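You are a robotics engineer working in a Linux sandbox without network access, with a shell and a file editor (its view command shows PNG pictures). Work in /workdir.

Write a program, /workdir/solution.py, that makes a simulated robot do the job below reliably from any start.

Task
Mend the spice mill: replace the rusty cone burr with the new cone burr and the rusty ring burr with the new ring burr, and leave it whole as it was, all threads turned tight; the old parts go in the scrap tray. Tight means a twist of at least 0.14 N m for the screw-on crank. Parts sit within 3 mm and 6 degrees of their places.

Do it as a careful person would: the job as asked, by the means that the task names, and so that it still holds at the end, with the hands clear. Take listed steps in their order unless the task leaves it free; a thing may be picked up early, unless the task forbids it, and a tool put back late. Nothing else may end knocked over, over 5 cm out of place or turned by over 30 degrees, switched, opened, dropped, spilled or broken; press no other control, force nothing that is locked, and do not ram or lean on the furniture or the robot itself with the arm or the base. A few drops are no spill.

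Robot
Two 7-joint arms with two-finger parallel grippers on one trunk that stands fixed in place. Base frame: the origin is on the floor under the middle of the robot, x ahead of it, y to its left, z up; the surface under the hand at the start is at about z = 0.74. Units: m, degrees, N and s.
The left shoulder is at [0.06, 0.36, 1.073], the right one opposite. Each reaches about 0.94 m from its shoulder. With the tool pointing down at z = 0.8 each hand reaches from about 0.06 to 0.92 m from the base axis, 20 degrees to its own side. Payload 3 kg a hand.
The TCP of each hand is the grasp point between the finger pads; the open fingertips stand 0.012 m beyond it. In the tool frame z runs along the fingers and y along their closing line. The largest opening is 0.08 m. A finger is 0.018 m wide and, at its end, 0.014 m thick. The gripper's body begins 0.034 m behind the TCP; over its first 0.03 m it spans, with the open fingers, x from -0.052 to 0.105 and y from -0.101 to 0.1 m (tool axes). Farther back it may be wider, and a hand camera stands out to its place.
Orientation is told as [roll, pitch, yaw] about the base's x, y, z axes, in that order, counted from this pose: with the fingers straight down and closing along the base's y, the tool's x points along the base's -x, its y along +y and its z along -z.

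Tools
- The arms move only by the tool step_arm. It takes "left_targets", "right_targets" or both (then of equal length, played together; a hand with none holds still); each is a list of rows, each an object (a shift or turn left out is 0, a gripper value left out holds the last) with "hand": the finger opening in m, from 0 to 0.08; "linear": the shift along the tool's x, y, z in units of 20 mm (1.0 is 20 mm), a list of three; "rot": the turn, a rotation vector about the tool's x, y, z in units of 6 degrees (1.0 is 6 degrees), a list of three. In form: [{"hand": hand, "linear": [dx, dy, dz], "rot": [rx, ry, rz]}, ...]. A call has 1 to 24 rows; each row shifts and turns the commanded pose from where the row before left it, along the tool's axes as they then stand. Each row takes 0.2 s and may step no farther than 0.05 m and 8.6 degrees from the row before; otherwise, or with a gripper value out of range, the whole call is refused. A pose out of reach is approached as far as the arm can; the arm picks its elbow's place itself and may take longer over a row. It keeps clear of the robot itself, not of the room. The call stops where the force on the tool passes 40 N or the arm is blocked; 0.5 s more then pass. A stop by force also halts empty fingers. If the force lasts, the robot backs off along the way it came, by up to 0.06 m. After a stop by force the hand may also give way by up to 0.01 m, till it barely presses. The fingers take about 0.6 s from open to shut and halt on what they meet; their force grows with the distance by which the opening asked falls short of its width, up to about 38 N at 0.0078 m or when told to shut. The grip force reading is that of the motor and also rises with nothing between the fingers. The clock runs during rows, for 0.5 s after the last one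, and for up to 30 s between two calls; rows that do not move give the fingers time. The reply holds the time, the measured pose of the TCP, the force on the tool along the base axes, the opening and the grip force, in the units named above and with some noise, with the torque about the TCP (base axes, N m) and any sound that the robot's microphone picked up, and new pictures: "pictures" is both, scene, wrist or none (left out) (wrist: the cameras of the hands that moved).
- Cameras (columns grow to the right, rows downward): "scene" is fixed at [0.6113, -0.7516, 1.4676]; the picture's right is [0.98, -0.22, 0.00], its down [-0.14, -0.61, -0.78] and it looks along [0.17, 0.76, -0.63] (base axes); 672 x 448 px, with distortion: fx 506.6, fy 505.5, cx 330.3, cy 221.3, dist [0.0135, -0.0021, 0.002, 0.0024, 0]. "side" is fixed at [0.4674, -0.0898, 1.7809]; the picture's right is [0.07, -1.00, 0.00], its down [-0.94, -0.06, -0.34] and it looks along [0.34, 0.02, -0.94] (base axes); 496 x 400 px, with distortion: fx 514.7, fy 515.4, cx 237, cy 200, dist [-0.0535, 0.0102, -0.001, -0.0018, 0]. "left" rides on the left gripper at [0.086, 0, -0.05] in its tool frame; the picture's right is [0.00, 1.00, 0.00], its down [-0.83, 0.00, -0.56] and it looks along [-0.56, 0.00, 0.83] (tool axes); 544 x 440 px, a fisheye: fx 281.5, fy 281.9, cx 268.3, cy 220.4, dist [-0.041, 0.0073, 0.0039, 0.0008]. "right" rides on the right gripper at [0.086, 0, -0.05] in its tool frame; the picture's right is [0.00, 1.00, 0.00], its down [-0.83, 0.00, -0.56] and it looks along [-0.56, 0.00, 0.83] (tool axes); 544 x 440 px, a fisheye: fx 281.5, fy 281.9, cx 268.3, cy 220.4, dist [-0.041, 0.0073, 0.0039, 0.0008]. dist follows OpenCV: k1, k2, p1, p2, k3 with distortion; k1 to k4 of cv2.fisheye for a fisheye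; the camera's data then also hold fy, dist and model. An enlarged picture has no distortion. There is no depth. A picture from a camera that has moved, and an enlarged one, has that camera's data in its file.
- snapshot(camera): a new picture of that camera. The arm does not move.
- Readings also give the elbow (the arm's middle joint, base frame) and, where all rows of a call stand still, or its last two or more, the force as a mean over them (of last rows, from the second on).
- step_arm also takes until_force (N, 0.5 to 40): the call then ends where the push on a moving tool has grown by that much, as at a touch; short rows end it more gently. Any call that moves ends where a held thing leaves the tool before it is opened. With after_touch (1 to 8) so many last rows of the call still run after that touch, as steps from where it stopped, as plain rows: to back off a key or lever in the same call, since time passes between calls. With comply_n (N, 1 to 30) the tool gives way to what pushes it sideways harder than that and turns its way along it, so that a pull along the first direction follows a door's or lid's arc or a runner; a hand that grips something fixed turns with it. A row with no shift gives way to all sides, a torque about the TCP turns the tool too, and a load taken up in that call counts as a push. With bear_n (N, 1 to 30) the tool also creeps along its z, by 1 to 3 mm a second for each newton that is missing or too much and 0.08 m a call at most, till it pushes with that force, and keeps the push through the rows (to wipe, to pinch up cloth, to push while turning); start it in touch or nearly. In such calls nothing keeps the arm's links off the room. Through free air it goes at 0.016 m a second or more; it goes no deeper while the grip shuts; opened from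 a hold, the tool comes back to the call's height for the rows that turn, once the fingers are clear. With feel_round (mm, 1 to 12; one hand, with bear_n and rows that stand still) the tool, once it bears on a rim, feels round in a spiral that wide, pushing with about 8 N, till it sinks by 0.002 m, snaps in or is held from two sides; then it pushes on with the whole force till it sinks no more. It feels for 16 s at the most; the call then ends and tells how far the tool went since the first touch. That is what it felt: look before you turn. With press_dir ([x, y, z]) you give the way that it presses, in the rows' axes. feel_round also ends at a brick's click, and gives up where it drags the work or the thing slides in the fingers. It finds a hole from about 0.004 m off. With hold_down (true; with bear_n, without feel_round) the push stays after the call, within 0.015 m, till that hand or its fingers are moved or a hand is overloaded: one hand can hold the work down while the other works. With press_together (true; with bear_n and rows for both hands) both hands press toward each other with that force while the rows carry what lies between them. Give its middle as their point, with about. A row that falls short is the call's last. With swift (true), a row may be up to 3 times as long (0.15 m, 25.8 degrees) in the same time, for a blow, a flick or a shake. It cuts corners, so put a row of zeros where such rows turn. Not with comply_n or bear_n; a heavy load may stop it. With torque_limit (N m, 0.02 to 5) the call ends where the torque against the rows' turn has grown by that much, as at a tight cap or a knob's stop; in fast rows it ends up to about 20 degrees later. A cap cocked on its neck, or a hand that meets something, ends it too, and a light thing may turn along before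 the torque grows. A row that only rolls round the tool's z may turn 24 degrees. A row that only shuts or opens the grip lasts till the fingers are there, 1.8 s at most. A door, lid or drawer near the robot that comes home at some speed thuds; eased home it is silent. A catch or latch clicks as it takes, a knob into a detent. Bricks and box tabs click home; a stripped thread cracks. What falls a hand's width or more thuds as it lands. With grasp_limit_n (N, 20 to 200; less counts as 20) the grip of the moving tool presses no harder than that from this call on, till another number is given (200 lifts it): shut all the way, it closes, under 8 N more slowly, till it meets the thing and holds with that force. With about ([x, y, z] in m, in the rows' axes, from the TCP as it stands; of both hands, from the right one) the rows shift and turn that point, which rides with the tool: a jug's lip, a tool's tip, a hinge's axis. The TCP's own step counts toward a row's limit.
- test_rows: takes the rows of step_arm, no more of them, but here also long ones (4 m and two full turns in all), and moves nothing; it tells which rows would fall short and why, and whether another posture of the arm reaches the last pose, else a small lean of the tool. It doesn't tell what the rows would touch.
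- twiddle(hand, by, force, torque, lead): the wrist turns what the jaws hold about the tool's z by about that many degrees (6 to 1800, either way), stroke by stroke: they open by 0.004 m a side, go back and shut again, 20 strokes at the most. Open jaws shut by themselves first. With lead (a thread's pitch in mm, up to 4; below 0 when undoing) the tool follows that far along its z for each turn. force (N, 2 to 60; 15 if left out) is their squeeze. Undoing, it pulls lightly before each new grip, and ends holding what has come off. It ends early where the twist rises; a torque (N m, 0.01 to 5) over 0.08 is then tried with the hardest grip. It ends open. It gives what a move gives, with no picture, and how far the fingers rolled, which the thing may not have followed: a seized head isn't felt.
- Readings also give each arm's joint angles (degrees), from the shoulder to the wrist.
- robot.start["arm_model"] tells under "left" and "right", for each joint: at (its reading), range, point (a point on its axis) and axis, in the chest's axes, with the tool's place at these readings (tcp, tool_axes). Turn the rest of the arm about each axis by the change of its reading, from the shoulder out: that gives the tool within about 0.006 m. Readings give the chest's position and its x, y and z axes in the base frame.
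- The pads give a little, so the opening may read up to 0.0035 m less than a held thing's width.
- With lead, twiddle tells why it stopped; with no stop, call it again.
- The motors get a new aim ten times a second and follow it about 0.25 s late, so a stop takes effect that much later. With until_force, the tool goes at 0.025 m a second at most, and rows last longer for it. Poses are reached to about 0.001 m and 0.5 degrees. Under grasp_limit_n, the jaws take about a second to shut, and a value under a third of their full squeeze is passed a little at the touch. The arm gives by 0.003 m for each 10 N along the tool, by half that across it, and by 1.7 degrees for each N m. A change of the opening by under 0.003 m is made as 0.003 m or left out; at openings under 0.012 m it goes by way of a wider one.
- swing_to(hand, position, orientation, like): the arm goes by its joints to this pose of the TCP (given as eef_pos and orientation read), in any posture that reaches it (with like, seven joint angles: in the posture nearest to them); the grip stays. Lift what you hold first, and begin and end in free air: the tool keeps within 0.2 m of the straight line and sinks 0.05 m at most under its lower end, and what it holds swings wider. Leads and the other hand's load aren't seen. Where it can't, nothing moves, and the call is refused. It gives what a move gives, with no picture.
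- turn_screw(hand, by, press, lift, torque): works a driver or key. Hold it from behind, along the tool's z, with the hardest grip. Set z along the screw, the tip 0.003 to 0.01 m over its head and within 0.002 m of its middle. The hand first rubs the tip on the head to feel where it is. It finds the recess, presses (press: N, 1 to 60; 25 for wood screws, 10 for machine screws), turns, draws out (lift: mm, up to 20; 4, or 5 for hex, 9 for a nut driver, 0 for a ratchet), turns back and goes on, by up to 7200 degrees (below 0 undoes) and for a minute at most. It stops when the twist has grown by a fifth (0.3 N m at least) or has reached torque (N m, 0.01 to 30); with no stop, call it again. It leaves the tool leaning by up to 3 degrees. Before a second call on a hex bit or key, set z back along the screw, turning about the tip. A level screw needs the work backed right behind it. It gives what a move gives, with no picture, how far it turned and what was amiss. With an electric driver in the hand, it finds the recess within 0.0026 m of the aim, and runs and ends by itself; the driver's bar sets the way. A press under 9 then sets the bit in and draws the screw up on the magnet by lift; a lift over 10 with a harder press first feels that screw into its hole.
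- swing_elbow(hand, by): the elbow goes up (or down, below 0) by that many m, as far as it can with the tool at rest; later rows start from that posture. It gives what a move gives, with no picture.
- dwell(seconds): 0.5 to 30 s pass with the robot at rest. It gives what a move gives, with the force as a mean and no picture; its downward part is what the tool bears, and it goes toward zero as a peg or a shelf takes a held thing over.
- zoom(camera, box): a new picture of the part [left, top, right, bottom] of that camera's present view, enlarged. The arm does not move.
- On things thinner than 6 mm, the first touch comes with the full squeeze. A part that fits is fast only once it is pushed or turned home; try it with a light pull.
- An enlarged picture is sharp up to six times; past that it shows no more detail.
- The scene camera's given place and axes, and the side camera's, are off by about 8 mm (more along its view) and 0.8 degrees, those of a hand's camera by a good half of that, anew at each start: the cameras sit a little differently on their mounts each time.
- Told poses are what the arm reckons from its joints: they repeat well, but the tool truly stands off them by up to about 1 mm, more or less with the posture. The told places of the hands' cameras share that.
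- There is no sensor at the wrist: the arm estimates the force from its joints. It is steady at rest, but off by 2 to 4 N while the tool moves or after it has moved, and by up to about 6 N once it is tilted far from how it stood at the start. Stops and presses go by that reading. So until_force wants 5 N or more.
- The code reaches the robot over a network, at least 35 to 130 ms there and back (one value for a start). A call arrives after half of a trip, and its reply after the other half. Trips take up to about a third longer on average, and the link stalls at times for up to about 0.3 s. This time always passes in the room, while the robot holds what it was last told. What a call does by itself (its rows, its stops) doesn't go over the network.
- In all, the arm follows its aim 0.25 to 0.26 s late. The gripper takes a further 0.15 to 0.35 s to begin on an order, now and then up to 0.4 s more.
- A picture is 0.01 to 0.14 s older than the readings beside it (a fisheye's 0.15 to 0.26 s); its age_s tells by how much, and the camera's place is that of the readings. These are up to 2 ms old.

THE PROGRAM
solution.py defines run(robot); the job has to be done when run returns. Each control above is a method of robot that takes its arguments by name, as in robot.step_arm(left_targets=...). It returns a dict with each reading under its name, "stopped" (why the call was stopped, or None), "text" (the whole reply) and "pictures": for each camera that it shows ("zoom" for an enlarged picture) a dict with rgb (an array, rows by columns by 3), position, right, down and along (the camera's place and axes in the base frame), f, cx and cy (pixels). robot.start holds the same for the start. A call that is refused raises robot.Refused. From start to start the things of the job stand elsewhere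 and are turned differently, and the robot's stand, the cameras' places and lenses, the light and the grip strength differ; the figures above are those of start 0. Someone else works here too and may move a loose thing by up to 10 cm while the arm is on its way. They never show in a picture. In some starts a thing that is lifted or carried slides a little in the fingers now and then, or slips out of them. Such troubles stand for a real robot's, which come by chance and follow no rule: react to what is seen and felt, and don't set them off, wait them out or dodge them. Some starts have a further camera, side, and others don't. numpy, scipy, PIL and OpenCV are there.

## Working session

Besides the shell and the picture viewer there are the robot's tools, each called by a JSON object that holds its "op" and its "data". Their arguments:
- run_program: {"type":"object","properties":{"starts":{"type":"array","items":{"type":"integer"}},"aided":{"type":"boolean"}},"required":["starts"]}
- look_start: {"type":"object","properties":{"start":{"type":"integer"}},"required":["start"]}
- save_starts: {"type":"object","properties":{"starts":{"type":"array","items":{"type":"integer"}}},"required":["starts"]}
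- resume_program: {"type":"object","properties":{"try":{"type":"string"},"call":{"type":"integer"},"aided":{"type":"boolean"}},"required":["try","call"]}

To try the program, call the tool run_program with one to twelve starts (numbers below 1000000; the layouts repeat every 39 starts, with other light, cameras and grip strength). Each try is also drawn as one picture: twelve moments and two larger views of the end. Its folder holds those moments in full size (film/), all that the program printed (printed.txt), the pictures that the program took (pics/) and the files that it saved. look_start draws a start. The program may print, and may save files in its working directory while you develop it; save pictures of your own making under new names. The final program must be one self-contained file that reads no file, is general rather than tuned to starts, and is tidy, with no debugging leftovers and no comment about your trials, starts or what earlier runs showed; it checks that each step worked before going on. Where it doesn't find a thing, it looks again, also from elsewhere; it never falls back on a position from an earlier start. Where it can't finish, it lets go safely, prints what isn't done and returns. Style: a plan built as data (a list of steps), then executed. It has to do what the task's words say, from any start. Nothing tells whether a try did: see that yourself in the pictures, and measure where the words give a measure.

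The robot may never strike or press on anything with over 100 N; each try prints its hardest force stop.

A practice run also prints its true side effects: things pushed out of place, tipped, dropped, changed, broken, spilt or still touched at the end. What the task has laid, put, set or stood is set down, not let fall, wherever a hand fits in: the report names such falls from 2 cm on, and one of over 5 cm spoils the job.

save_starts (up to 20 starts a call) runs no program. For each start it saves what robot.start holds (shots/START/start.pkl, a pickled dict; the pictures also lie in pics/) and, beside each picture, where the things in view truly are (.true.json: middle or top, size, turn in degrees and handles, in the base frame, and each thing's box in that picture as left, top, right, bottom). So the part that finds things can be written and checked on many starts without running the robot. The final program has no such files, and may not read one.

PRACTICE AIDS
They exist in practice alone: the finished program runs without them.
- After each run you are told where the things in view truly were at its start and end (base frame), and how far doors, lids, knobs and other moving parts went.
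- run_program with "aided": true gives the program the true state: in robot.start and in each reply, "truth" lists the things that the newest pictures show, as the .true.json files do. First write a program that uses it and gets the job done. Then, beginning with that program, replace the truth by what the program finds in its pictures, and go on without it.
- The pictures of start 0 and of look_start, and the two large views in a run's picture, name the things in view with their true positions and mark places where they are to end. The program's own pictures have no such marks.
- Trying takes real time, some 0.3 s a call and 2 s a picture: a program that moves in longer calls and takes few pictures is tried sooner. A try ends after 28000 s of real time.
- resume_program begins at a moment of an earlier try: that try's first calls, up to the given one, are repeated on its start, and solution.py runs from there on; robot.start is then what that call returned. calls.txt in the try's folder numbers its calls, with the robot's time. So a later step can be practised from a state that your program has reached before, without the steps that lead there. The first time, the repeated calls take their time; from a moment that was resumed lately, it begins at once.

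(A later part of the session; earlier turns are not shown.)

```bash
cd /workdir; ls; ls src; wc -l src/*.py; cat mk; cat src/mk 2>/dev/null
```

```text
__pycache__
ba1.pkl
ba1.py
build.sh
devlib.py
ds.py
ed.py
ev.sh
kin0.py
lg.sh
m1.png
m2.png
m_186.png
m_203.png
map1.py
mk
mont.py
mounts.pkl
old
pics
pk.py
rel.py
runs
shots
solution.py
src
src_aided_bak
src_v1_bak
src_v2_bak
src_v3_bak
start0
stub.py
t_42.py
t_78.py
t_88.py
t_96.py
t_cal.py
t_cand.py
t_cover.py
t_fp.py
t_full.py
t_hand.py
t_hand2.py
t_leaf.py
t_lie.py
t_map.py
t_mill.py
t_ov.py
t_plan.py
t_prof.py
t_prof2.py
t_red.py
t_scan.py
t_shots.py
t_sight.py
t_true.py
t_up.py
t_yaw.py
t_yaw2.py
true.pkl
vis0.py
vt.py
x_catch.py
a_head.py
b_arm.py
c_view.py
d_shapes.py
d_things.py
dev.py
dev_aided.py
dev_drop.py
dev_lab.py
e_room.py
f_eyes.py
g_plan.py
h_job.py
x_catch.py
x_tight.py
x_undo.py
  111 src/a_head.py
  185 src/b_arm.py
  124 src/c_view.py
   44 src/d_shapes.py
  123 src/d_things.py
   34 src/dev.py
   72 src/dev_aided.py
   17 src/dev_drop.py
   41 src/dev_lab.py
   81 src/e_room.py
  132 src/f_eyes.py
  147 src/g_plan.py
  295 src/h_job.py
   21 src/x_catch.py
   28 src/x_tight.py
   23 src/x_undo.py
 1478 total
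./build.sh a_head.py b_arm.py c_view.py d_shapes.py d_things.py e_room.py f_eyes.py g_plan.py h_job.py dev.py "$@"
```

```bash
cd /workdir; cat src/a_head.py src/b_arm.py src/c_view.py
```

```text
"""Mend the spice mill: take it apart, swap both burrs, and build it up again.

Everything is found with the hand cameras, which are first calibrated on the hopper's rim.
A hand pose is [x, y, z, yaw, tilt] of the middle of the pads; a positive tilt raises the camera.
Lengths are in metres and angles in degrees.
"""
from collections import namedtuple
from contextlib import suppress

import cv2
import numpy as np
from scipy.optimize import least_squares
from scipy.spatial.transform import Rotation

PLAN = [
    ("survey",),
    ("find", "mill"),
    ("calibrate", "left"),
    ("calibrate", "right"),
    ("find", "tray", "new ring", "new cone"),
    ("move", "crank", "table"),
    ("move", "hopper", "table"),
    ("move", "rusty ring", "tray"),
    ("move", "rusty cone", "tray"),
    ("move", "new cone", "mill"),
    ("move", "new ring", "mill"),
    ("move", "hopper", "mill"),
    ("move", "crank", "mill"),
    ("withdraw",),
]

TABLE = 0.74
TRAVEL = TABLE + 0.26       # height at which a hand and its load clear everything
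PLATE = TABLE + 0.088       # top plate of the mill
SHAFT = TABLE + 0.168       # tip of the shaft
HUB = TABLE + 0.156         # top of the hopper's hub, where the tight crank sits
TRAY_FLOOR = TABLE + 0.004
KNOB = 0.063                # from the crank's hub to its knob
PITCH, TURNS = 0.00125, 6    # of the crank's thread
TWIST = 0.45                # most that the crank is twisted with, in N m; the fingers slip at about as much
STROKE = 270                # a whole number of the flutes in the crank's hub
LEAN = 45                   # tilt that keeps the palm off the shaft while a burr is held
TILTS = (-28, 50)           # tilts that keep camera and palm off the table
TOUCH = 7                   # force that counts as a touch, in N
MARGIN = 0.002              # least gap between the things and the balls that generously cover the hand
PAD = 0.003                 # from the TCP to the middle of the pads
GRAZING = 0.1               # sine of the angle under which a face counts as seen edge-on
SEEN = 0.3                  # share of an outline that has to show where a thing is expected
FOUND = 0.42                # the same, where it is searched for
SURE = 0.6                  # the same, to look no further
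LOOKOUTS = [("right", [0.45, -0.32, TABLE + 0.42, 0, -8]), ("left", [0.45, 0.22, TABLE + 0.42, 0, -8]),
            ("right", [0.62, -0.2, TABLE + 0.36, 30, 25]), ("left", [0.62, 0.1, TABLE + 0.36, -30, 25]),
            ("right", [0.55, -0.3, TABLE + 0.3, 90, 0]), ("left", [0.55, 0.2, TABLE + 0.3, -90, 0])]
# turn from the arm's heading, tilt, height of the hand, shift to its side
CALIBRATION_VIEWS = [(0, 0, TRAVEL + 0.12, 0), (0, 0, TRAVEL, 0.05), (80, 0, TRAVEL, -0.04),
                     (160, 0, TRAVEL + 0.02, 0), (170, LEAN, TRAVEL, 0.04), (100, LEAN, TRAVEL + 0.04, -0.03)]
UP = np.array([0.0, 0.0, 1.0])


class Trouble(Exception):
    """A step did not work as planned."""


class Hopeless(Exception):
    """Trying again would not help."""


class Blocked(Trouble):
    """There is no way to take a part."""


class Moved(Trouble):
    """A thing was seen, but not quite where it was expected."""


def wrap(angle, period=360):
    return (angle + period / 2) % period - period / 2


def rotation(yaw, tilt=0.0):
    """Rotation matrices for a tilt about y followed by a turn about z."""
    angles = np.stack(np.broadcast_arrays(yaw, tilt), -1)
    matrices = Rotation.from_euler("ZY", angles.reshape(-1, 2), degrees=True).as_matrix()
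    return matrices.reshape(angles.shape[:-1] + (3, 3))


def tool_axes(pose):
    return rotation(pose[..., 3], pose[..., 4]) * [-1, 1, -1]


def apart(one, other):
    """Distance on the table between points or poses."""
    return np.linalg.norm(np.asarray(one)[..., :2] - np.asarray(other)[..., :2], axis=-1)


def at_height(pose, z):
    pose = np.array(pose, float)
    pose[..., 2] = z
    return pose


def grid(*axes):
    return np.stack(np.meshgrid(*axes, indexing="ij"), -1).reshape(-1, len(axes))


def between(start, end, step=0.04, turn=8.0):
    """Evenly spaced poses that lead from start (left out) to end."""
    change = end - start
    count = max(np.linalg.norm(change[..., :3], axis=-1).max() / step,
                np.linalg.norm(change[..., 3:], axis=-1).max() / turn, 1)
    return list(np.linspace(start, end, int(np.ceil(count)) + 1)[1:])


class Arm:
    """Readings, kinematics and motions of one arm."""

    def __init__(self, robot, hand):
        self.robot, self.hand = robot, hand
        self.side = 1 if hand == "left" else -1
        self.model = {key: np.array(value) for key, value in robot.start["arm_model"][hand].items()}
        self.chest = np.array(robot.start["chest position"])
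        self.shoulder = self.chest + self.model["point"][0]
        self.mount = np.zeros(6)
        self.pose, self.load = np.zeros(5), None
        self.read(robot.start)
        self.first_view, self.first_pose = View(self, robot.start["pictures"][hand]), (self.pose[:3], self.axes)
        self.home = np.array([0.44, 0.4 * self.side, TRAVEL + 0.1, 0, 0])
        joints = self.joints[None]
        for pose in between(self.pose, self.home, 0.01):
            joints = self.follow(joints, pose[None])[0]
        self.home_joints = joints[0]

    def read(self, reply):
        value = lambda name: np.array(reply[f"{self.hand}_{name}"], float)
        turned = Rotation.from_euler("xyz", value("orientation"), degrees=True)
        yaw, tilt, _ = turned.as_euler("ZYX", degrees=True)
        self.axes = turned.as_matrix() * [-1, 1, -1]
        self.pose = np.array([*value("eef_pos") + PAD * self.axes[:, 2],
                              self.pose[3] + wrap(yaw - self.pose[3]), tilt])
        self.joints = value("joint angles")
        self.width = float(value("gripper_width"))

    def chain(self, joints):
        """Pad position, tool axes, and each joint's point and axis, for many postures at once."""
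        model = self.model
        turn, shift = np.tile(np.eye(3), (len(joints), 1, 1)), self.chest
        points, axes = [], []
        for angle, point, axis in zip(np.radians(joints - model["at"]).T, model["point"], model["axis"]):
            points.append(shift + turn @ point)
            axes.append(turn @ axis)
            turn = turn @ Rotation.from_rotvec(np.outer(angle, axis)).as_matrix()
            shift = points[-1] - turn @ point
        tool = turn @ model["tool_axes"].T
        return shift + turn @ model["tcp"] + PAD * tool[..., 2], tool, np.stack(points, 1), np.stack(axes, 1)

    def follow(self, joints, poses):
        """Postures for poses near those of the given ones, and the degrees that their joints have to spare."""
        low, high = self.model["range"].T.copy()
        low[3] = 30     # the elbow is stretched here
        wanted = tool_axes(poses)
        damping = np.diag([1e-4, 1e-4, 2e-3, 1e-4, 1e-4, 1e-4, 1e-4])
        for _ in range(3):
            place, tool, points, axes = self.chain(joints)
            turn = Rotation.from_matrix(wanted @ tool.swapaxes(1, 2)).as_rotvec()
            error = np.hstack([poses[:, :3] - place, 0.3 * turn])
            slopes = np.concatenate([np.cross(axes, place[:, None] - points), 0.3 * axes], 2)
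            pull = slopes @ error[..., None]
            pull[:, 2, 0] -= 2e-4 * np.radians(joints[:, 2])
            change = np.linalg.solve(slopes @ slopes.swapaxes(1, 2) + damping, pull)[..., 0]
            joints = np.clip(joints + np.degrees(change).clip(-15, 15), low, high)
        spare = np.minimum(joints - low, high - joints).min(1)
        return joints, np.where(np.linalg.norm(error, axis=1) < 0.004, spare, -1.0)

    def rows(self, poses):
        """The rows that lead from the present pose through the given ones."""
        rows, place, axes = [], self.pose[:3] - PAD * self.axes[:, 2], self.axes
        for pose in poses:
            next_axes = tool_axes(pose)
            next_place = pose[:3] - PAD * next_axes[:, 2]
            turn = Rotation.from_matrix(axes.T @ next_axes).as_rotvec(degrees=True)
            rows.append({"linear": (axes.T @ (next_place - place) / 0.02).tolist(), "rot": (turn / 6).tolist()})
            place, axes = next_place, next_axes
        return rows

    def play(self, rows, yaw=None, **options):
        """Play rows that end at the given yaw; gives the reason for a stop, or None."""
        before = self.pose[3], self.joints[6]
        reply = self.robot.step_arm(**{f"{self.hand}_targets": rows}, **options)
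        self.read(reply)
        if yaw is None or reply["stopped"]:
            yaw = before[0] + self.side * (self.joints[6] - before[1])
        self.pose[3] = yaw + wrap(self.pose[3] - yaw)
        return reply["stopped"]

    def through(self, *ends):
        """Move through free air along straight lines, and come to rest."""
        poses = [self.pose]
        for end in ends:
            poses += between(poses[-1], end, *((0.025, 6) if self.load else (0.04, 7.5)))
        poses = poses[1:] + poses[-1:] * 2
        rows = self.rows(poses)
        for first in range(0, len(rows), 24):
            stop = self.play(rows[first:first + 24], poses[first:first + 24][-1][3])
            if stop:
                raise Trouble(f"the {self.hand} arm was stopped: {stop}")

    def settle(self, pose):
        """Move to a pose nearby and correct what is left over."""
        for _ in range(3):
            self.through(pose)
            if np.linalg.norm(self.pose[:3] - pose[:3]) < 0.0005:
                return
        if np.linalg.norm(self.pose[:3] - pose[:3]) > 0.003:
            raise Trouble(f"the {self.hand} hand does not reach its place")

    def travel(self, pose):
        """Rise, then cross the table to a pose that is high enough."""
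        self.through(at_height(self.pose, max(self.pose[2], TRAVEL)), pose)

    def go_home(self):
        """Rise, draw back until there is a way to swing into the resting posture, and swing."""
        for _ in range(6):
            if np.abs(self.joints - self.home_joints).max() < 10:
                return
            self.rise()
            self.play(self.rows(between(self.pose, self.pose + (self.home - self.pose) * [0.3, 0.3, 0.7, 0.3, 0.3])))
            with suppress(self.robot.Refused):
                reply = self.robot.swing_to(hand=self.hand, position=(self.home[:3] + PAD * UP).tolist(),
                                            orientation=[0, 0, 0], like=self.home_joints.tolist())
                self.pose[3] = 0
                self.read(reply)
                if not reply["stopped"]:
                    return
        if apart(self.pose, self.home) > 0.1:
            raise Trouble(f"the {self.hand} arm cannot get out of the way")

    def probe(self, pose, step=0.005, force=TOUCH):
        """Move slowly to a pose; tells whether a touch ended it early."""
        while np.linalg.norm(pose[:3] - self.pose[:3]) > 0.0015:
            poses = between(self.pose, pose, step)
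            if self.play(self.rows(poses[:24]), until_force=force):
                self.rest()
                return True
            if len(poses) <= 24:
                break
        return False

    def rise(self):
        self.through(at_height(self.pose, max(self.pose[2], TRAVEL)))

    def feel(self):
        """Bear down and feel round for the hole that the held part belongs in."""
        self.play([{}] * 3, bear_n=8, feel_round=5, press_dir=(self.axes.T @ -UP).tolist())

    def rest(self):
        self.play([{}] * 2)

    def grip(self, width):
        for _ in range(3):
            if not self.play([{"hand": width}, {}, {}]):
                return

    def let_go(self):
        self.load = None
        self.grip(min(self.width + 0.018, 0.08))

    def roll(self, angle, lead=0.0, per_row=24, **options):
        """Turn the upright hand, anticlockwise from above, rising by lead with each turn."""
        count = int(np.ceil(abs(angle) / per_row))
        row = {"rot": [0, 0, -angle / count / 6], "linear": [0, 0, -lead * angle / 360 / count / 0.02]}
        return self.play([row] * count, self.pose[3] + angle, **options)

    def roll_room(self):
        """How far the upright hand can still turn clockwise and anticlockwise."""
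        return np.abs(np.sort(self.side * (self.model["range"][6] - self.joints[6]))).tolist()

    def snapshot(self):
        return View(self, self.robot.snapshot(camera=self.hand)["pictures"][self.hand])

    def pixels(self, pose, points):
        """Where points would lie in the camera's picture with the hand at a pose."""
        place, axes = self.first_pose
        return self.first_view.project(place + (points - pose[:3]) @ tool_axes(pose) @ axes.T)

    def shows(self, pose, point, margin=0.2):
        """Whether the camera would have a point in view, that share of the picture from its sides and the palm."""
        column, row = self.pixels(pose, point) / self.first_view.size
        return margin < column < 1 - margin and 0.7 * margin < row < 0.8 - margin

    def look(self, point, radius):
        """An enlarged picture of the ball of that radius round a point."""
        pixels = self.pixels(self.pose, point + radius * np.vstack([np.eye(3), -np.eye(3), grid(*[[-0.57, 0.57]] * 3)]))
        size = self.first_view.size
        low = np.clip(pixels.min(0), 20, size - 60)
        box = [int(edge) for edge in (*low, *np.clip(pixels.max(0), low + 40, size - 20))]
        return View(self, self.robot.zoom(camera=self.hand, box=box)["pictures"]["zoom"])


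class View:
    """One picture of a hand camera, with its geometry."""

    def __init__(self, arm, picture):
        self.arm, self.rgb = arm, np.asarray(picture["rgb"])
        self.told_place = np.array(picture["position"], float)
        told = np.column_stack([picture["right"], picture["down"], picture["along"]])
        self.told_axes = Rotation.from_matrix(told).as_matrix()
        self.focal = np.float32([picture["f"], picture.get("fy", picture["f"])])
        self.centre = np.float32([picture["cx"], picture["cy"]])
        self.fisheye = list(picture["dist"]) if picture.get("model") == "fisheye" else None
        self.size = np.array(self.rgb.shape[1::-1])
        self.colour = np.log(cv2.GaussianBlur(self.rgb.astype(np.float32), (0, 0), 1) + 4)
        self.edges = self.find_edges()

    def find_edges(self):
        """Thin edges as vectors at twice the angle of their normals, of length one where they are clear."""
        shade = np.sqrt(self.rgb.astype(np.float32) / 255 + 0.02)
        shade = cv2.GaussianBlur(shade, (0, 0), 0.7 if self.fisheye else 1.3)
        across, down = (cv2.Sobel(shade, cv2.CV_32F, *order) / 8 for order in ((1, 0), (0, 1)))
        doubled = ((across + 1j * down) ** 2).sum(-1)
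        slope = np.sqrt(doubled) * 1e4
        thin = cv2.Canny(np.int16(slope.real), np.int16(slope.imag), 20, 40, L2gradient=True) > 0
        edges = thin * doubled / (np.abs(doubled) + 0.008 ** 2)
        return np.dstack([edges.real, edges.imag]).astype(np.float32)

    def frame(self):
        """Place and axes of the camera, corrected for how it sits on its mount."""
        shift, turn = self.arm.mount[:3], self.arm.mount[3:]
        return self.told_place + self.told_axes @ shift, self.told_axes @ Rotation.from_rotvec(turn).as_matrix()

    def project(self, points):
        place, axes = self.frame()
        return self.pixels((points - place) @ axes)

    def pixels(self, local):
        """Pixels of points that are given in the camera's axes."""
        if self.fisheye is None:
            return local[..., :2] / np.maximum(local[..., 2:], 1e-3) * self.focal + self.centre
        across = np.hypot(local[..., :1], local[..., 1:2]) + 1e-9
        angle = np.arctan2(across, local[..., 2:])
        angle = angle * np.polyval([*self.fisheye[::-1], 1], angle ** 2)
        return local[..., :2] / across * angle * self.focal + self.centre

    def sample(self, image, pixels):
        """Values of an image at pixels (an array of at least three dimensions); zero outside."""
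        flat = pixels.reshape(-1, *pixels.shape[-2:]).astype(np.float32)
        values = cv2.remap(image, flat, None, cv2.INTER_LINEAR)
        return values.reshape(pixels.shape[:-1] + image.shape[2:])

    def trace(self, outline, poses):
        """Pixels of an outline at each pose, and the stretch in the picture that each of them stands for."""
        axes = np.float32(Rotation.from_euler("ZYZ", poses[:, 3:], degrees=True).as_matrix())
        place, view_axes = self.frame()
        camera = np.float32((place - poses[:, None, :3]) @ axes)
        points, tangents, *normals = (outline[:, first:first + 3] for first in (0, 3, 6, 9))
        facing = np.maximum(*(camera[:, 0] @ normal.T - (points * normal).sum(1) for normal in normals))
        facing = facing > GRAZING * np.linalg.norm(camera, axis=-1)
        points, tangents = (np.tile(vectors, (len(poses), 1, 1)) for vectors in (points, tangents))
        flanks = outline[:, 12] != 0
        girth, flare = outline[flanks, 12:].T
        x, y, z = np.moveaxis(camera - outline[flanks, :3], -1, 0)
        cosine = flare * z / (np.hypot(x, y) + 1e-9)
        bearing = np.arctan2(y, x) + np.sign(girth) * np.arccos(cosine.clip(-1, 1))
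        radial = np.dstack([np.cos(bearing), np.sin(bearing)])
        points[:, flanks, :2] += np.abs(girth)[:, None] * radial
        tangents[:, flanks, :2] += (flare * outline[flanks, 5])[:, None] * radial
        facing[:, flanks] = np.abs(cosine) < 1
        turn = axes.swapaxes(1, 2) @ np.float32(view_axes)
        pixels, ahead = (self.pixels((spots - camera) @ turn) for spots in (points, points + 0.1 * tangents))
        return pixels, (ahead - pixels) * facing[..., None]

    def match(self, outline, poses, slack):
        """For each pose, the share of the outline that has an edge along it within the slack.

        It is the geometric mean over two directions at right angles, so one straight edge counts for nothing."""
        distance = np.linalg.norm(poses[:, :3].mean(0) + outline[:, :3].mean(0) - self.frame()[0])
        blur = max(slack * self.focal[0] / distance, 1.0)
        field = cv2.GaussianBlur(self.edges, (0, 0), blur) * float(blur * np.sqrt(2 * np.pi))
        field /= np.maximum(np.linalg.norm(field, axis=-1, keepdims=True), 1)
        shares = []
        for some in np.array_split(poses, len(poses) // 500 + 1):
            pixels, stretch = self.trace(np.float32(outline), some)
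            stretch, edges = (pairs.view(np.complex64)[..., 0] for pairs in (stretch, self.sample(field, pixels)))
            length = np.abs(stretch) + 1e-9
            doubled = stretch ** 2 / length
            support = -(doubled * edges.conj()).real / length
            met, whole = ((weight * length).sum(1).clip(0) ** 2 - np.abs((weight * doubled).sum(1)) ** 2
                          for weight in (support, 1))
            shares.append(np.sqrt(met.clip(0) / (whole + 1e-6)))
        return np.concatenate(shares)

    def fit(self, outline, pose, spans, step, moves=np.eye(6), doubt=0.0):
        """The pose [x, y, z, yaw, lean, spin] near a given one that matches best, and its share.

        It is sought within spans along the moves; a metre's departure costs doubt of the share."""
        degrees = np.degrees(1 / np.linalg.norm(outline[:, :3], axis=1).max())
        spans, units = np.asarray(spans, float), np.array([1, 1, 1, degrees, degrees, degrees])
        moves, counts = (moves * units[:, None])[spans > 0], np.round(spans / units / step)[spans > 0]

        def rate(offsets):
            shares = self.match(outline, pose + offsets @ moves, max(0.6 * step, 0.0003))
            return shares - doubt * np.linalg.norm(offsets, axis=1)

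        offsets = step * grid(*[np.arange(-count, count + 1) for count in counts])
        shares, peaks = rate(offsets), []
        while len(peaks) < 6 and shares.max() > -1:
            peaks.append(offsets[shares.argmax()])
            shares[np.abs(offsets - peaks[-1]).max(1) < 1.5 * step] = -1
        totals = np.zeros(len(peaks))
        while step > 0.0001:
            step *= 0.6
            offsets = np.array(peaks)[:, None] + step * grid(*[[0, -1, 1]] * len(moves))
            shares = rate(np.vstack(offsets)).reshape(len(peaks), -1)
            peaks = offsets[np.arange(len(peaks)), shares.argmax(1)]
            totals += shares.max(1)
        return pose + peaks[totals.argmax()] @ moves, shares[totals.argmax()].max()

    def redness(self, points):
        """How much redder than green the picture is at the points, as a rule."""
        red, green, _ = self.sample(self.colour, self.project(points)[None])[0].T
        return np.median(red - green)
```

```bash
cd /workdir; cat src/d_shapes.py src/d_things.py src/e_room.py src/f_eyes.py
```

```text
def edge(places, tangents, *normals):
    """Outline points [place, tangent, normal, other normal, girth, flare], seen from where either normal faces."""
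    units = [normal / np.linalg.norm(normal, axis=-1, keepdims=True) for normal in (normals[0], normals[-1])]
    return np.pad(np.hstack(np.broadcast_arrays(places, tangents, *units)), ((0, 0), (0, 2)))


def line(start, end, *normals):
    start, end = np.array(start, float), np.array(end, float)
    count = int(np.clip(np.linalg.norm(end - start) / 0.004, 2, 14))
    places = start + np.outer((np.arange(count) + 0.5) / count, end - start)
    return edge(places, (end - start) / count, *normals or [UP])


def circle(radius, z, *normals, x=0.0):
    """A round edge; the normals of its faces are given as (outward, upward)."""
    count = int(np.clip(radius * 1400, 12, 40))
    radial = rotation(np.arange(count) * 360 / count)[..., 0]
    tangents = np.cross(UP, radial) * 2 * np.pi * radius / count
    return edge(radial * radius + [x, 0, z], tangents, *(radial * out + UP * up for out, up in normals or [(0, 1)]))


def rectangle(x, y, z, outward=0.0, upward=1.0):
    corners = np.array([[x, y, z], [-x, y, z], [-x, -y, z], [x, -y, z], [x, y, z]])
    normals = np.array([[0, 1, 0], [-1, 0, 0], [0, -1, 0], [1, 0, 0]]) * outward + UP * upward
    return np.vstack([line(*side) for side in zip(corners, corners[1:], normals)])


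def turned(radii, heights, x=0.0):
    """A turned body: the edges of its ends, and points of its axis that their girth sets out to its flanks."""
    flares = np.diff(radii) / np.diff(heights)
    axis = np.vstack([line([x, 0, low], [x, 0, high]) for low, high in zip(heights, heights[1:])])
    axis[:, 12:] = np.c_[np.interp(axis[:, 2], heights, radii), flares[np.searchsorted(heights, axis[:, 2]) - 1]]
    ends = [circle(radii[end], heights[end], (1, -flares[end]), (0, up), x=x) for end, up in ((0, -1), (-1, 1))]
    return np.vstack([axis, axis * np.r_[np.ones(12), -1, 1], *ends])


def raised(outline, z):
    return outline + np.eye(14)[2] * z


RIM = np.vstack([circle(0.0499, 0.0544), circle(0.0473, 0.0545)])
COLLAR = np.vstack([circle(0.025, 0.094), circle(0.029, 0.0935), circle(0.004, 0.1672)])


# height of the pads along the part; opening; yaws from the part's and tilts of the hand;
# whether tilting the hand up (1) or down (-1) rights the part; how good a way it is
Grip = namedtuple("Grip", "height opening turns tilts righting worth")
# a way to rest on a surface: height of the foot, tilt of the axis along the yaw, turn about the axis
Rest = namedtuple("Rest", "rise lean spin outline grips")
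ANY_TURN, ANY_TILT = np.arange(0, 360, 10), [0, -22, 25, 45]


class Thing:
    """Something on the table; place is the middle of its foot."""

    def __init__(self, name, where, rounds, details=(), fallen=(), other_turns=ANY_TURN, **measures):
        self.name, self.where, self.seen, self.loose = name, where, where == "mill", bool(fallen)
        self.doubts, self.tried = [], []    # places and grasps that came to nothing
        self.margin, self.goal = MARGIN, where
        self.place, self.yaw, self.rounds = None, 0.0, np.vstack(rounds)
        self.__dict__.update(measures)
        grips = [Grip(self.hold, self.opening, self.turns, [self.tilt], 0, 0.25),
                 Grip(self.hold, self.opening, other_turns, [0, -22, 22], 0, 0.15)] if self.loose else []
        self.rest = Rest(0, 0, 0, np.vstack([*rounds, *details]), grips)
        self.rests = [self.rest, *fallen]

    def fallen(self):
        return self.rest.lean != 0

    def held_by(self, arm):
        return abs(arm.width - self.width) < 0.003 or (self.fallen() and 0.008 < arm.width < 0.062)

    def pose(self):
        return np.array([*self.place, self.yaw, self.rest.lean, self.rest.spin])

    def point(self, height):
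        """The point of its axis that far from its foot."""
        return self.place + rotation(self.yaw, self.rest.lean) @ UP * height

    def grasps(self, grip):
        """The hand poses of a grip, with the fingertips clear of what it rests on."""
        point = self.point(grip.height)
        point[2] = max(point[2], self.place[2] - self.rest.rise + 0.0145)
        return np.array([[*point, self.yaw + turn, tilt] for turn in grip.turns for tilt in grip.tilts])

    def promise(self, grasps):
        """For each hand pose: one, or less if the like has been tried in vain."""
        return 0.2 ** sum(np.abs(wrap(grasps[:, 3:] - tried)).max(1) < 20 for tried in self.tried)

    def righted(self, grip, tilt):
        """The tilt of the hand that puts it down, if it was taken at the given one."""
        return np.clip(tilt - grip.righting * self.rest.lean, *TILTS)

    def blocks(self):
        """Blocks (middle, yaw, half sizes, corner radius, top) that cover it."""
        if self.name == "mill":
            return [(self.place, self.yaw, 0.066, 0.008, TABLE + 0.05), (self.place, self.yaw, 0.06, 0.003, PLATE),
                    (self.place, 0, 0, 0.005, SHAFT)]
        if self.name == "tray":
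            walls = (((0.078, 0), (0, 0.058)), ((0, 0.058), (0.078, 0)))
            return [(self.place + side * rotation(self.yaw) @ [*middle, 0], self.yaw, half, 0.002, TABLE + 0.018)
                    for middle, half in walls for side in (-1, 1)]
        if self.name == "crank" and not self.fallen():
            middle = self.place + rotation(self.yaw) @ [KNOB / 2, 0, 0]
            return [(middle, self.yaw, (KNOB / 2, 0), 0.014, self.place[2] + self.height)]
        return [(self.place, 0, 0, self.radius, self.place[2] + self.height)]


def lying_grips(hold, opening, middle):
    """Grips that stand a lying part up, and others that only bring it into the open."""
    return [Grip(hold, opening, [0], [-22], 1, 1), Grip(hold, opening, [180], [48], -1, 0.9),
            Grip(middle, 0.066, [0, 90, 180, 270], ANY_TILT, 0, 0.15), Grip(middle, 0.066, ANY_TURN, ANY_TILT, 0, 0.02)]


def upended(rise, outline, hold, opening, turns=ANY_TURN, lean=-180):
    """The rest of a part on its head, from which it is first laid on its side."""
    grips = [Grip(hold, opening, turns, [-27], 1, 1), Grip(hold, opening, [0, 180], ANY_TILT, 0, 0.15),
             Grip(hold, opening, ANY_TURN, ANY_TILT, 0, 0.02)]
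    return Rest(rise, lean, 0, outline, grips)


def make_things():
    """period: turn after which it looks the same (0 if round); seat: height of the foot on the mill;
    entry: how far above that the part meets the mill; hold, opening, turns, tilt: the grip that mounts it."""
    burr = dict(seat=PLATE, period=0, tilt=LEAN, turns=ANY_TURN)
    rounds = [circle(0.0188, 0.0238), circle(0.0218, 0.024), circle(0.023, 0.0228, (0.7, 1)),
              circle(0.0158, 0, (-1, 0.3)), circle(0.023, 0.001, (1, 0))]
    body = np.vstack([turned([0.023, 0.023], [0.0005, 0.0235]), rounds[0], circle(0.0158, 0, (0, -1))])
    ring = dict(burr, rounds=rounds, core=circle(0.021, 0.02), radius=0.023, height=0.024, entry=0.02, hold=0.022,
                width=0.0455, opening=0.07,
                fallen=[upended(0.024, body, 0.002, 0.07), Rest(0.023, -90, 0, body, lying_grips(0.02, 0.07, 0.012))])

    rounds = [circle(0.0086, 0.042, (0.2, 1)), circle(0.0046, 0.042), circle(0.0146, 0.0002, (1, 0.2))]
    body = np.vstack([turned([0.0148, 0.0086, 0.0086], [0, 0.023, 0.042]), rounds[1], circle(0.0046, 0, (0, -1))])
    cone = dict(burr, rounds=rounds, core=circle(0.0066, 0.038), radius=0.0145, height=0.042, entry=0.08, hold=0.037,
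                width=0.0164, opening=0.045, fallen=[Rest(0.0142, -98.5, 0, body, lying_grips(0.034, 0.045, 0.021))])

    rounds = [circle(0.0134, 0.022), circle(0.0038, 0.022), circle(0.014, 0.0005, (1, 0))]
    details = [circle(0.0105, 0.034, x=KNOB), *(line([0.015, y, 0.0025], [0.052, y, 0.0025]) for y in (-0.0067, 0.0067))]
    body = np.vstack([turned([0.0137, 0.0137], [0, 0.022]),
                      turned([0.0035, 0.0112, 0.0112, 0.007], [0.0045, 0.021, 0.031, 0.037], x=KNOB),
                      *(line([0.014, y, z], [KNOB, y, z], [0, y, 0], [0, 0, z - 0.002])
                        for y in (-0.0055, 0.0055) for z in (0, 0.0045))])
    crank = dict(rounds=rounds, details=details, radius=0.078, height=0.038, period=360, seat=HUB, entry=0.005,
                 hold=0.018, width=0.0272, opening=0.044, tilt=0, turns=np.array([75, 105, 255, 285]), wound=TURNS,
                 fallen=[*(Rest(0.014, -90, spin, body, lying_grips(0.018, 0.046, 0.012)) for spin in (-90, 90)),
                         upended(0.0245, body, 0.006, 0.046, [0], -167)])

    details = [line([0.012 * x, y, 0.0565], [0.046 * x, y, 0.0565]) for x in (-1, 1) for y in (-0.006, 0.006)]
    body = turned([0.0285, 0.0285, 0.0505], [0, 0.018, 0.054])
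    grips = [Grip(0.055, 0.044, [180], [tilt], -1, worth) for tilt, worth in ((62, 1), (50, 0.5))]
    hopper = dict(rounds=[RIM, circle(0.011, 0.062), circle(0.0046, 0.062)], details=details, radius=0.051, height=0.062,
                  period=180, seat=PLATE + 0.006, entry=0.03, hold=0.055, width=0.0217, opening=0.038, tilt=0,
                  turns=np.array([0, 180]), other_turns=[0, 180, -20, 20, 160, 200],
                  fallen=[Rest(0.0258, -67, 0, body, [*grips, Grip(0.009, 0.078, [0, -20, 20], [35, 48], 0, 0.1)]),
                          upended(0.062, body, 0.005, 0.078)])
    things = [
        Thing("mill", "table", [rectangle(0.062, 0.062, 0.0855), rectangle(0.068, 0.068, 0.004, 1, -0.15)],
              radius=0.075, height=0.15, period=90),
        Thing("tray", "table", [rectangle(0.08, 0.06, 0.025)], radius=0.09, height=0.025, period=180),
        Thing("crank", "mill", **crank), Thing("hopper", "mill", **hopper),
        Thing("rusty ring", "mill", **ring), Thing("rusty cone", "mill", **cone),
        Thing("new ring", "table", **ring), Thing("new cone", "table", **cone),
    ]
    return {thing.name: thing for thing in things}


class TableMap:
    """The table from above: where it is bare, and where pale, tall things (the leaflet, walls) stand."""

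    CELL = 0.004
    CORNER = np.array([0.15, -0.9])

    def __init__(self):
        self.cells = self.CORNER + self.CELL * grid(np.arange(280), np.arange(420)).reshape(280, 420, 2)
        self.bare = np.zeros(self.cells.shape[:2], bool)
        self.pale = self.bare.copy()

    def top_view(self, view, image, height=0.0):
        return view.sample(image, view.project(np.dstack([self.cells, np.full(self.bare.shape, TABLE + height)])))

    def colours(self, view, height=0.0):
        """Logarithms of red, green and blue against those of the table, and where the bare table shows."""
        colour = self.top_view(view, view.colour, height)
        middle = (np.abs(self.cells - [0.6, 0]) < [0.2, 0.6]).all(-1) & (colour.max(-1) > 3)
        red, green, blue = np.moveaxis(colour - np.median(colour[middle], 0), -1, 0)
        return red, green, blue, (green - red > -0.09) & (green - blue > -0.12) & (green > -1)

    def suspects(self, view, thing, others):
        """The places where a picture most suggests a thing, away from the others."""
        size, height = np.hypot(thing.radius, thing.height / 2), thing.height / 2
        red, green, _, bare = self.colours(view, height)
        spread = lambda image, by: cv2.GaussianBlur(np.float32(image), (0, 0), by / self.CELL)
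        if not thing.loose:
            sign = (red - green > 0.9) & (red > -0.6) if thing.name == "tray" else ~bare & (green < -0.7) & (red < -0.2)
            shown = self.top_view(view, view.colour, height).max(-1) > 0.5
            score = spread(sign & shown & (np.abs(self.cells - [0.6, 0]) < [0.35, 0.6]).all(-1), size / 2)
        else:
            sharp = self.top_view(view, cv2.blur(np.linalg.norm(view.edges, axis=-1) ** 8, (3, 3)), height)
            reach = np.arange(-30, 31) * self.CELL
            border = np.float32(np.abs(np.hypot(reach, reach[:, None]) - 1.2 * size - 0.008) < 0.008)
            score = spread(sharp, size / 2) * cv2.filter2D(np.float32(bare), -1, border / border.sum()) ** 4
            score *= self.to_tall > 0
        for other in others:
            score[apart(self.cells, other.place) < other.radius + 0.015] = 0
        places = []
        for _ in range(5):
            places.append(np.array([*self.cells.reshape(-1, 2)[score.argmax()], TABLE]))
            score[apart(self.cells, places[-1]) < 1.5 * size] = 0
        return places

    def add(self, view):
        _, green, blue, bare = self.colours(view)
        self.bare |= bare
        self.pale |= ~bare & (np.minimum(green, blue) > -0.5) & (self.cells[..., 0] > 0.55)
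        _, patches = cv2.connectedComponents(cv2.morphologyEx(np.uint8(self.pale & ~self.bare), cv2.MORPH_OPEN, np.ones((7, 7))))
        tall = np.uint8((patches > 0) & (np.bincount(patches.ravel())[patches] * self.CELL ** 2 > 0.06 ** 2))
        taken = cv2.morphologyEx(np.uint8(~self.bare), cv2.MORPH_OPEN, np.ones((3, 3)))
        self.to_tall, self.to_taken = (self.CELL * cv2.distanceTransform(1 - mask, cv2.DIST_L2, 5)
                                       for mask in (tall, taken))

    def lookup(self, layer, points):
        index = np.round((points[..., :2] - self.CORNER) / self.CELL).astype(int).clip(0, np.array(layer.shape) - 1)
        return layer[index[..., 0], index[..., 1]]

    def gap(self, points):
        """Distance of points from the tall things, which lean away from the robot."""
        height = points[..., 2] - TABLE
        away = self.lookup(self.to_tall, points - np.multiply.outer(np.minimum(height, 0.27), [0.55, 0, 0]))
        return np.maximum(0.9 * away, height - 0.27)


def hand_balls(opening):
    """Balls [x, y, z, radius] that cover the hand, in tool axes from the middle of the pads."""
    balls = [(0, side * (opening / 2 + y), z, 0.012) for side in (-1, 1) for y, z in ((0.005, 0), (0.016, -0.022))]
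    balls += [(0, y, z, 0.029) for y in np.linspace(-0.078, 0.078, 7) for z in (-0.064, -0.098)]
    balls += [(-0.04, 0, -0.061, 0.019), (-0.04, 0, -0.08, 0.019), (0.092, 0, -0.071, 0.03),
              (0, 0, -0.14, 0.05), (0, -0.06, -0.145, 0.035), (0, 0, -0.19, 0.06)]
    return np.array(balls)


def block_gap(points, middle, yaw, half, radius, top):
    """Distance of points from an upright block with rounded corners that stands on the table."""
    local = (points[..., :2] - middle[:2]) @ rotation(yaw)[:2, :2]
    across = np.linalg.norm(np.maximum(np.abs(local) - half, 0), axis=-1) - radius
    return np.hypot(np.maximum(across, 0), np.maximum(points[..., 2] - top, 0))


class Eyes:
    """Finds things by fitting their outlines to enlarged pictures."""

    def __init__(self, things, table):
        self.things, self.table, self.mill = things, table, things["mill"]

    def mounted(self):
        return [part for part in self.things.values() if part.where == "mill"]

    def outline(self, thing, rest):
        """What shows of a thing; for the mill, with the parts that are on it."""
        if thing is not self.mill:
            return rest.outline
        hopper = self.things["hopper"]
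        parts, collar = ([hopper], []) if hopper.where == "mill" else (self.mounted(), [COLLAR])
        return np.vstack([rest.outline, *collar, *(raised(part.rounds, part.seat - TABLE) for part in parts)])

    def fit(self, view, thing, rest, place, reach):
        """The best pose of a thing within reach of a place, and its share."""
        step = np.clip(thing.radius / 14, 0.002, 0.003 if thing.loose else 0.005)
        step += 0.001 * (rest.lean % 180 != 0)
        depth = 0 if view.arm.mount.any() else step
        turn = 180 if rest.lean % 180 else 0 if rest.lean else thing.period / 2
        pose = np.array([*place, thing.yaw, rest.lean, rest.spin])
        return view.fit(self.outline(thing, rest), pose, [reach, reach, depth, turn, 0, 0], step)

    def mistaken(self, view, part, pose):
        """Whether a likeness of a part is on the leaflet, behind the mill, or in the colour of the part's twin."""
        axes = rotation(*pose[3:5])
        sight_line = np.linspace(pose[:3] + axes @ UP * part.height / 2, view.frame()[0], 60)
        if not self.table.lookup(self.table.to_tall, pose) or not block_gap(sight_line, *self.mill.blocks()[1]).min():
            return True
        if part.period:
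            return False
        redness = view.redness(pose[:3] + part.core[:, :3] @ axes.T)
        log("red", part.name, redness)
        return redness < 0.2 if part.name.startswith("rusty") else redness > 0.33

    def note(self, thing, pose):
        thing.place, thing.yaw, thing.seen = pose[:3], pose[3], True
        if thing is self.mill:
            thing.place = at_height(thing.place, TABLE)
            for part in self.mounted():
                part.place = at_height(thing.place, part.seat if part.place is None else part.place[2])

    def sight(self, arm, thing):
        """Measure a thing where it is expected; gives how far off it is."""
        before = thing.place
        size = np.hypot(thing.radius, thing.height / 2)
        view = arm.look(thing.point(0.6 * thing.height), size + 0.015)
        reach = 0.028 if thing.fallen() else 0.015 if thing.loose else 0.1
        pose, share = self.fit(view, thing, thing.rest, before, reach)
        log("sight", thing.name, share, (pose - thing.pose()) * [1e3, 1e3, 1e3, 1, 1, 1], *truth(thing, pose))
        if share < SEEN:
            (self.mill if thing.where == "mill" else thing).seen = thing.seen = False
            raise Trouble(f"the {thing.name} is not where it was")
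        self.note(thing, pose)
        return np.linalg.norm(thing.place - before)

    def spots(self, arm, thing):
        """Where in the camera's view a thing may be: place, reach, what it would be on, and how it might rest."""
        others = [other for other in self.things.values() if other is not thing and other.seen and other.where == "table"]
        lost = thing.loose and thing.place is not None
        reach = max(thing.radius, 0.04) if lost else 0.04
        spots = [(place, reach, "table", thing.rests if lost else thing.rests[:1])
                 for place in self.table.suspects(arm.snapshot(), thing, others)]
        if lost:
            raised_spots = [(at_height(self.mill.place, thing.seat), 0.003, "mill", thing.rests[:1]),
                            (at_height(self.mill.place, PLATE), 0.055, "table", thing.rests),
                            (at_height(self.things["tray"].place, TRAY_FLOOR), 0.065, "tray", thing.rests)]
            spots += [spot for spot in raised_spots if apart(spot[0], thing.place) < 0.2]
            if all(apart(thing.place, other.place) > other.radius for other in others):
                spots.append((at_height(thing.place, TABLE), reach, "table", thing.rests))
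            spots.sort(key=lambda spot: max(apart(spot[0], thing.place), 0.02) - 0.1 * spot[0][2])
        return [spot for spot in spots if arm.shows(arm.pose, spot[0], 0.12)]

    def find(self, arm, thing):
        """Search what the camera shows for a thing, with less trust in places that have misled before."""
        best, found = FOUND, None
        for place, reach, where, rests in self.spots(arm, thing):
            if best > SURE:
                break
            view = arm.look(place + thing.height / 2 * UP, np.hypot(thing.radius, thing.height / 2) + reach)
            for rest in rests:
                pose, share = self.fit(view, thing, rest, place + rest.rise * UP, reach)
                if share > 0.35: log("find", thing.name, where, place, share, pose, *truth(thing, pose))
                share -= 0.15 * sum(apart(pose, doubt) < 0.02 for doubt in thing.doubts)
                if share > best and not (thing.loose and self.mistaken(view, thing, pose)):
                    best, found = share, (where, rest, pose)
        if found:
            thing.where, thing.rest, pose = found
            self.note(thing, pose)
        return bool(found)

    def in_hand(self, arm, part):
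        """Measure how a part sits in the hand."""
        heading = rotation(arm.pose[3])
        moves = np.eye(6)
        moves[:3, :3] = heading.T
        moves[4, :3] = -np.radians(part.hold) * heading[:, 0]
        pose = np.array([*arm.pose[:3] + arm.axes @ part.offset, arm.pose[3], 0, 0])
        view = arm.look(pose[:3] + 0.7 * part.hold * UP, part.rounds[:, 0].max() + 0.018)
        pose, share = view.fit(part.rounds, pose, [0.008, 0.001, 0.01, 0, 16, 0], 0.002, moves, doubt=12)
        log("inhand", part.name, share, (pose[:3] - arm.pose[:3] + part.hold * UP) @ heading * 1e3, pose[4], "w", arm.width, *truth(part, pose))
        if share < SEEN or abs(pose[4]) > 8:
            return False
        part.offset = arm.axes.T @ (pose[:3] - arm.pose[:3])
        return True

    def rim(self, arm):
        """A picture of the hopper's rim and the rim's middle in the camera's axes; or None."""
        hopper = self.things["hopper"]
        view = arm.look(hopper.point(0.0545), 0.075)
        pose, share = view.fit(RIM, hopper.pose(), [0.027, 0.027, 0.021, 0, 0, 0], 0.003)
        place, axes = view.frame()
        log("rim", share, (pose - hopper.pose())[:3] * 1e3)
        return (view, (pose[:3] + 0.0545 * UP - place) @ axes) if share > FOUND else None

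    def calibrate(self, arm, sightings):
        """Find how the camera sits on its mount from its pictures of the rim; tells whether they agree."""
        def misses(unknown):
            arm.mount = unknown[:6]
            rim = np.r_[unknown[6:], self.things["hopper"].seat + 0.0545]
            seen = [(rim - view.frame()[0]) @ view.frame()[1] - local for view, local in sightings]
            return np.r_[np.concatenate(seen) / 0.0006, unknown[:3] / 0.008, np.degrees(unknown[3:6]) / 0.5]

        best = least_squares(misses, np.r_[np.zeros(6), self.mill.place[:2]], x_scale=1e-3)
        self.note(self.mill, np.r_[best.x[6:], TABLE, self.mill.yaw])
        log("calibrate", arm.hand, len(sightings), best.x[:3] * 1e3, np.abs(misses(best.x)[:-6]).max() * 0.6)
        return np.abs(misses(best.x)[:-6]).max() < 3
```

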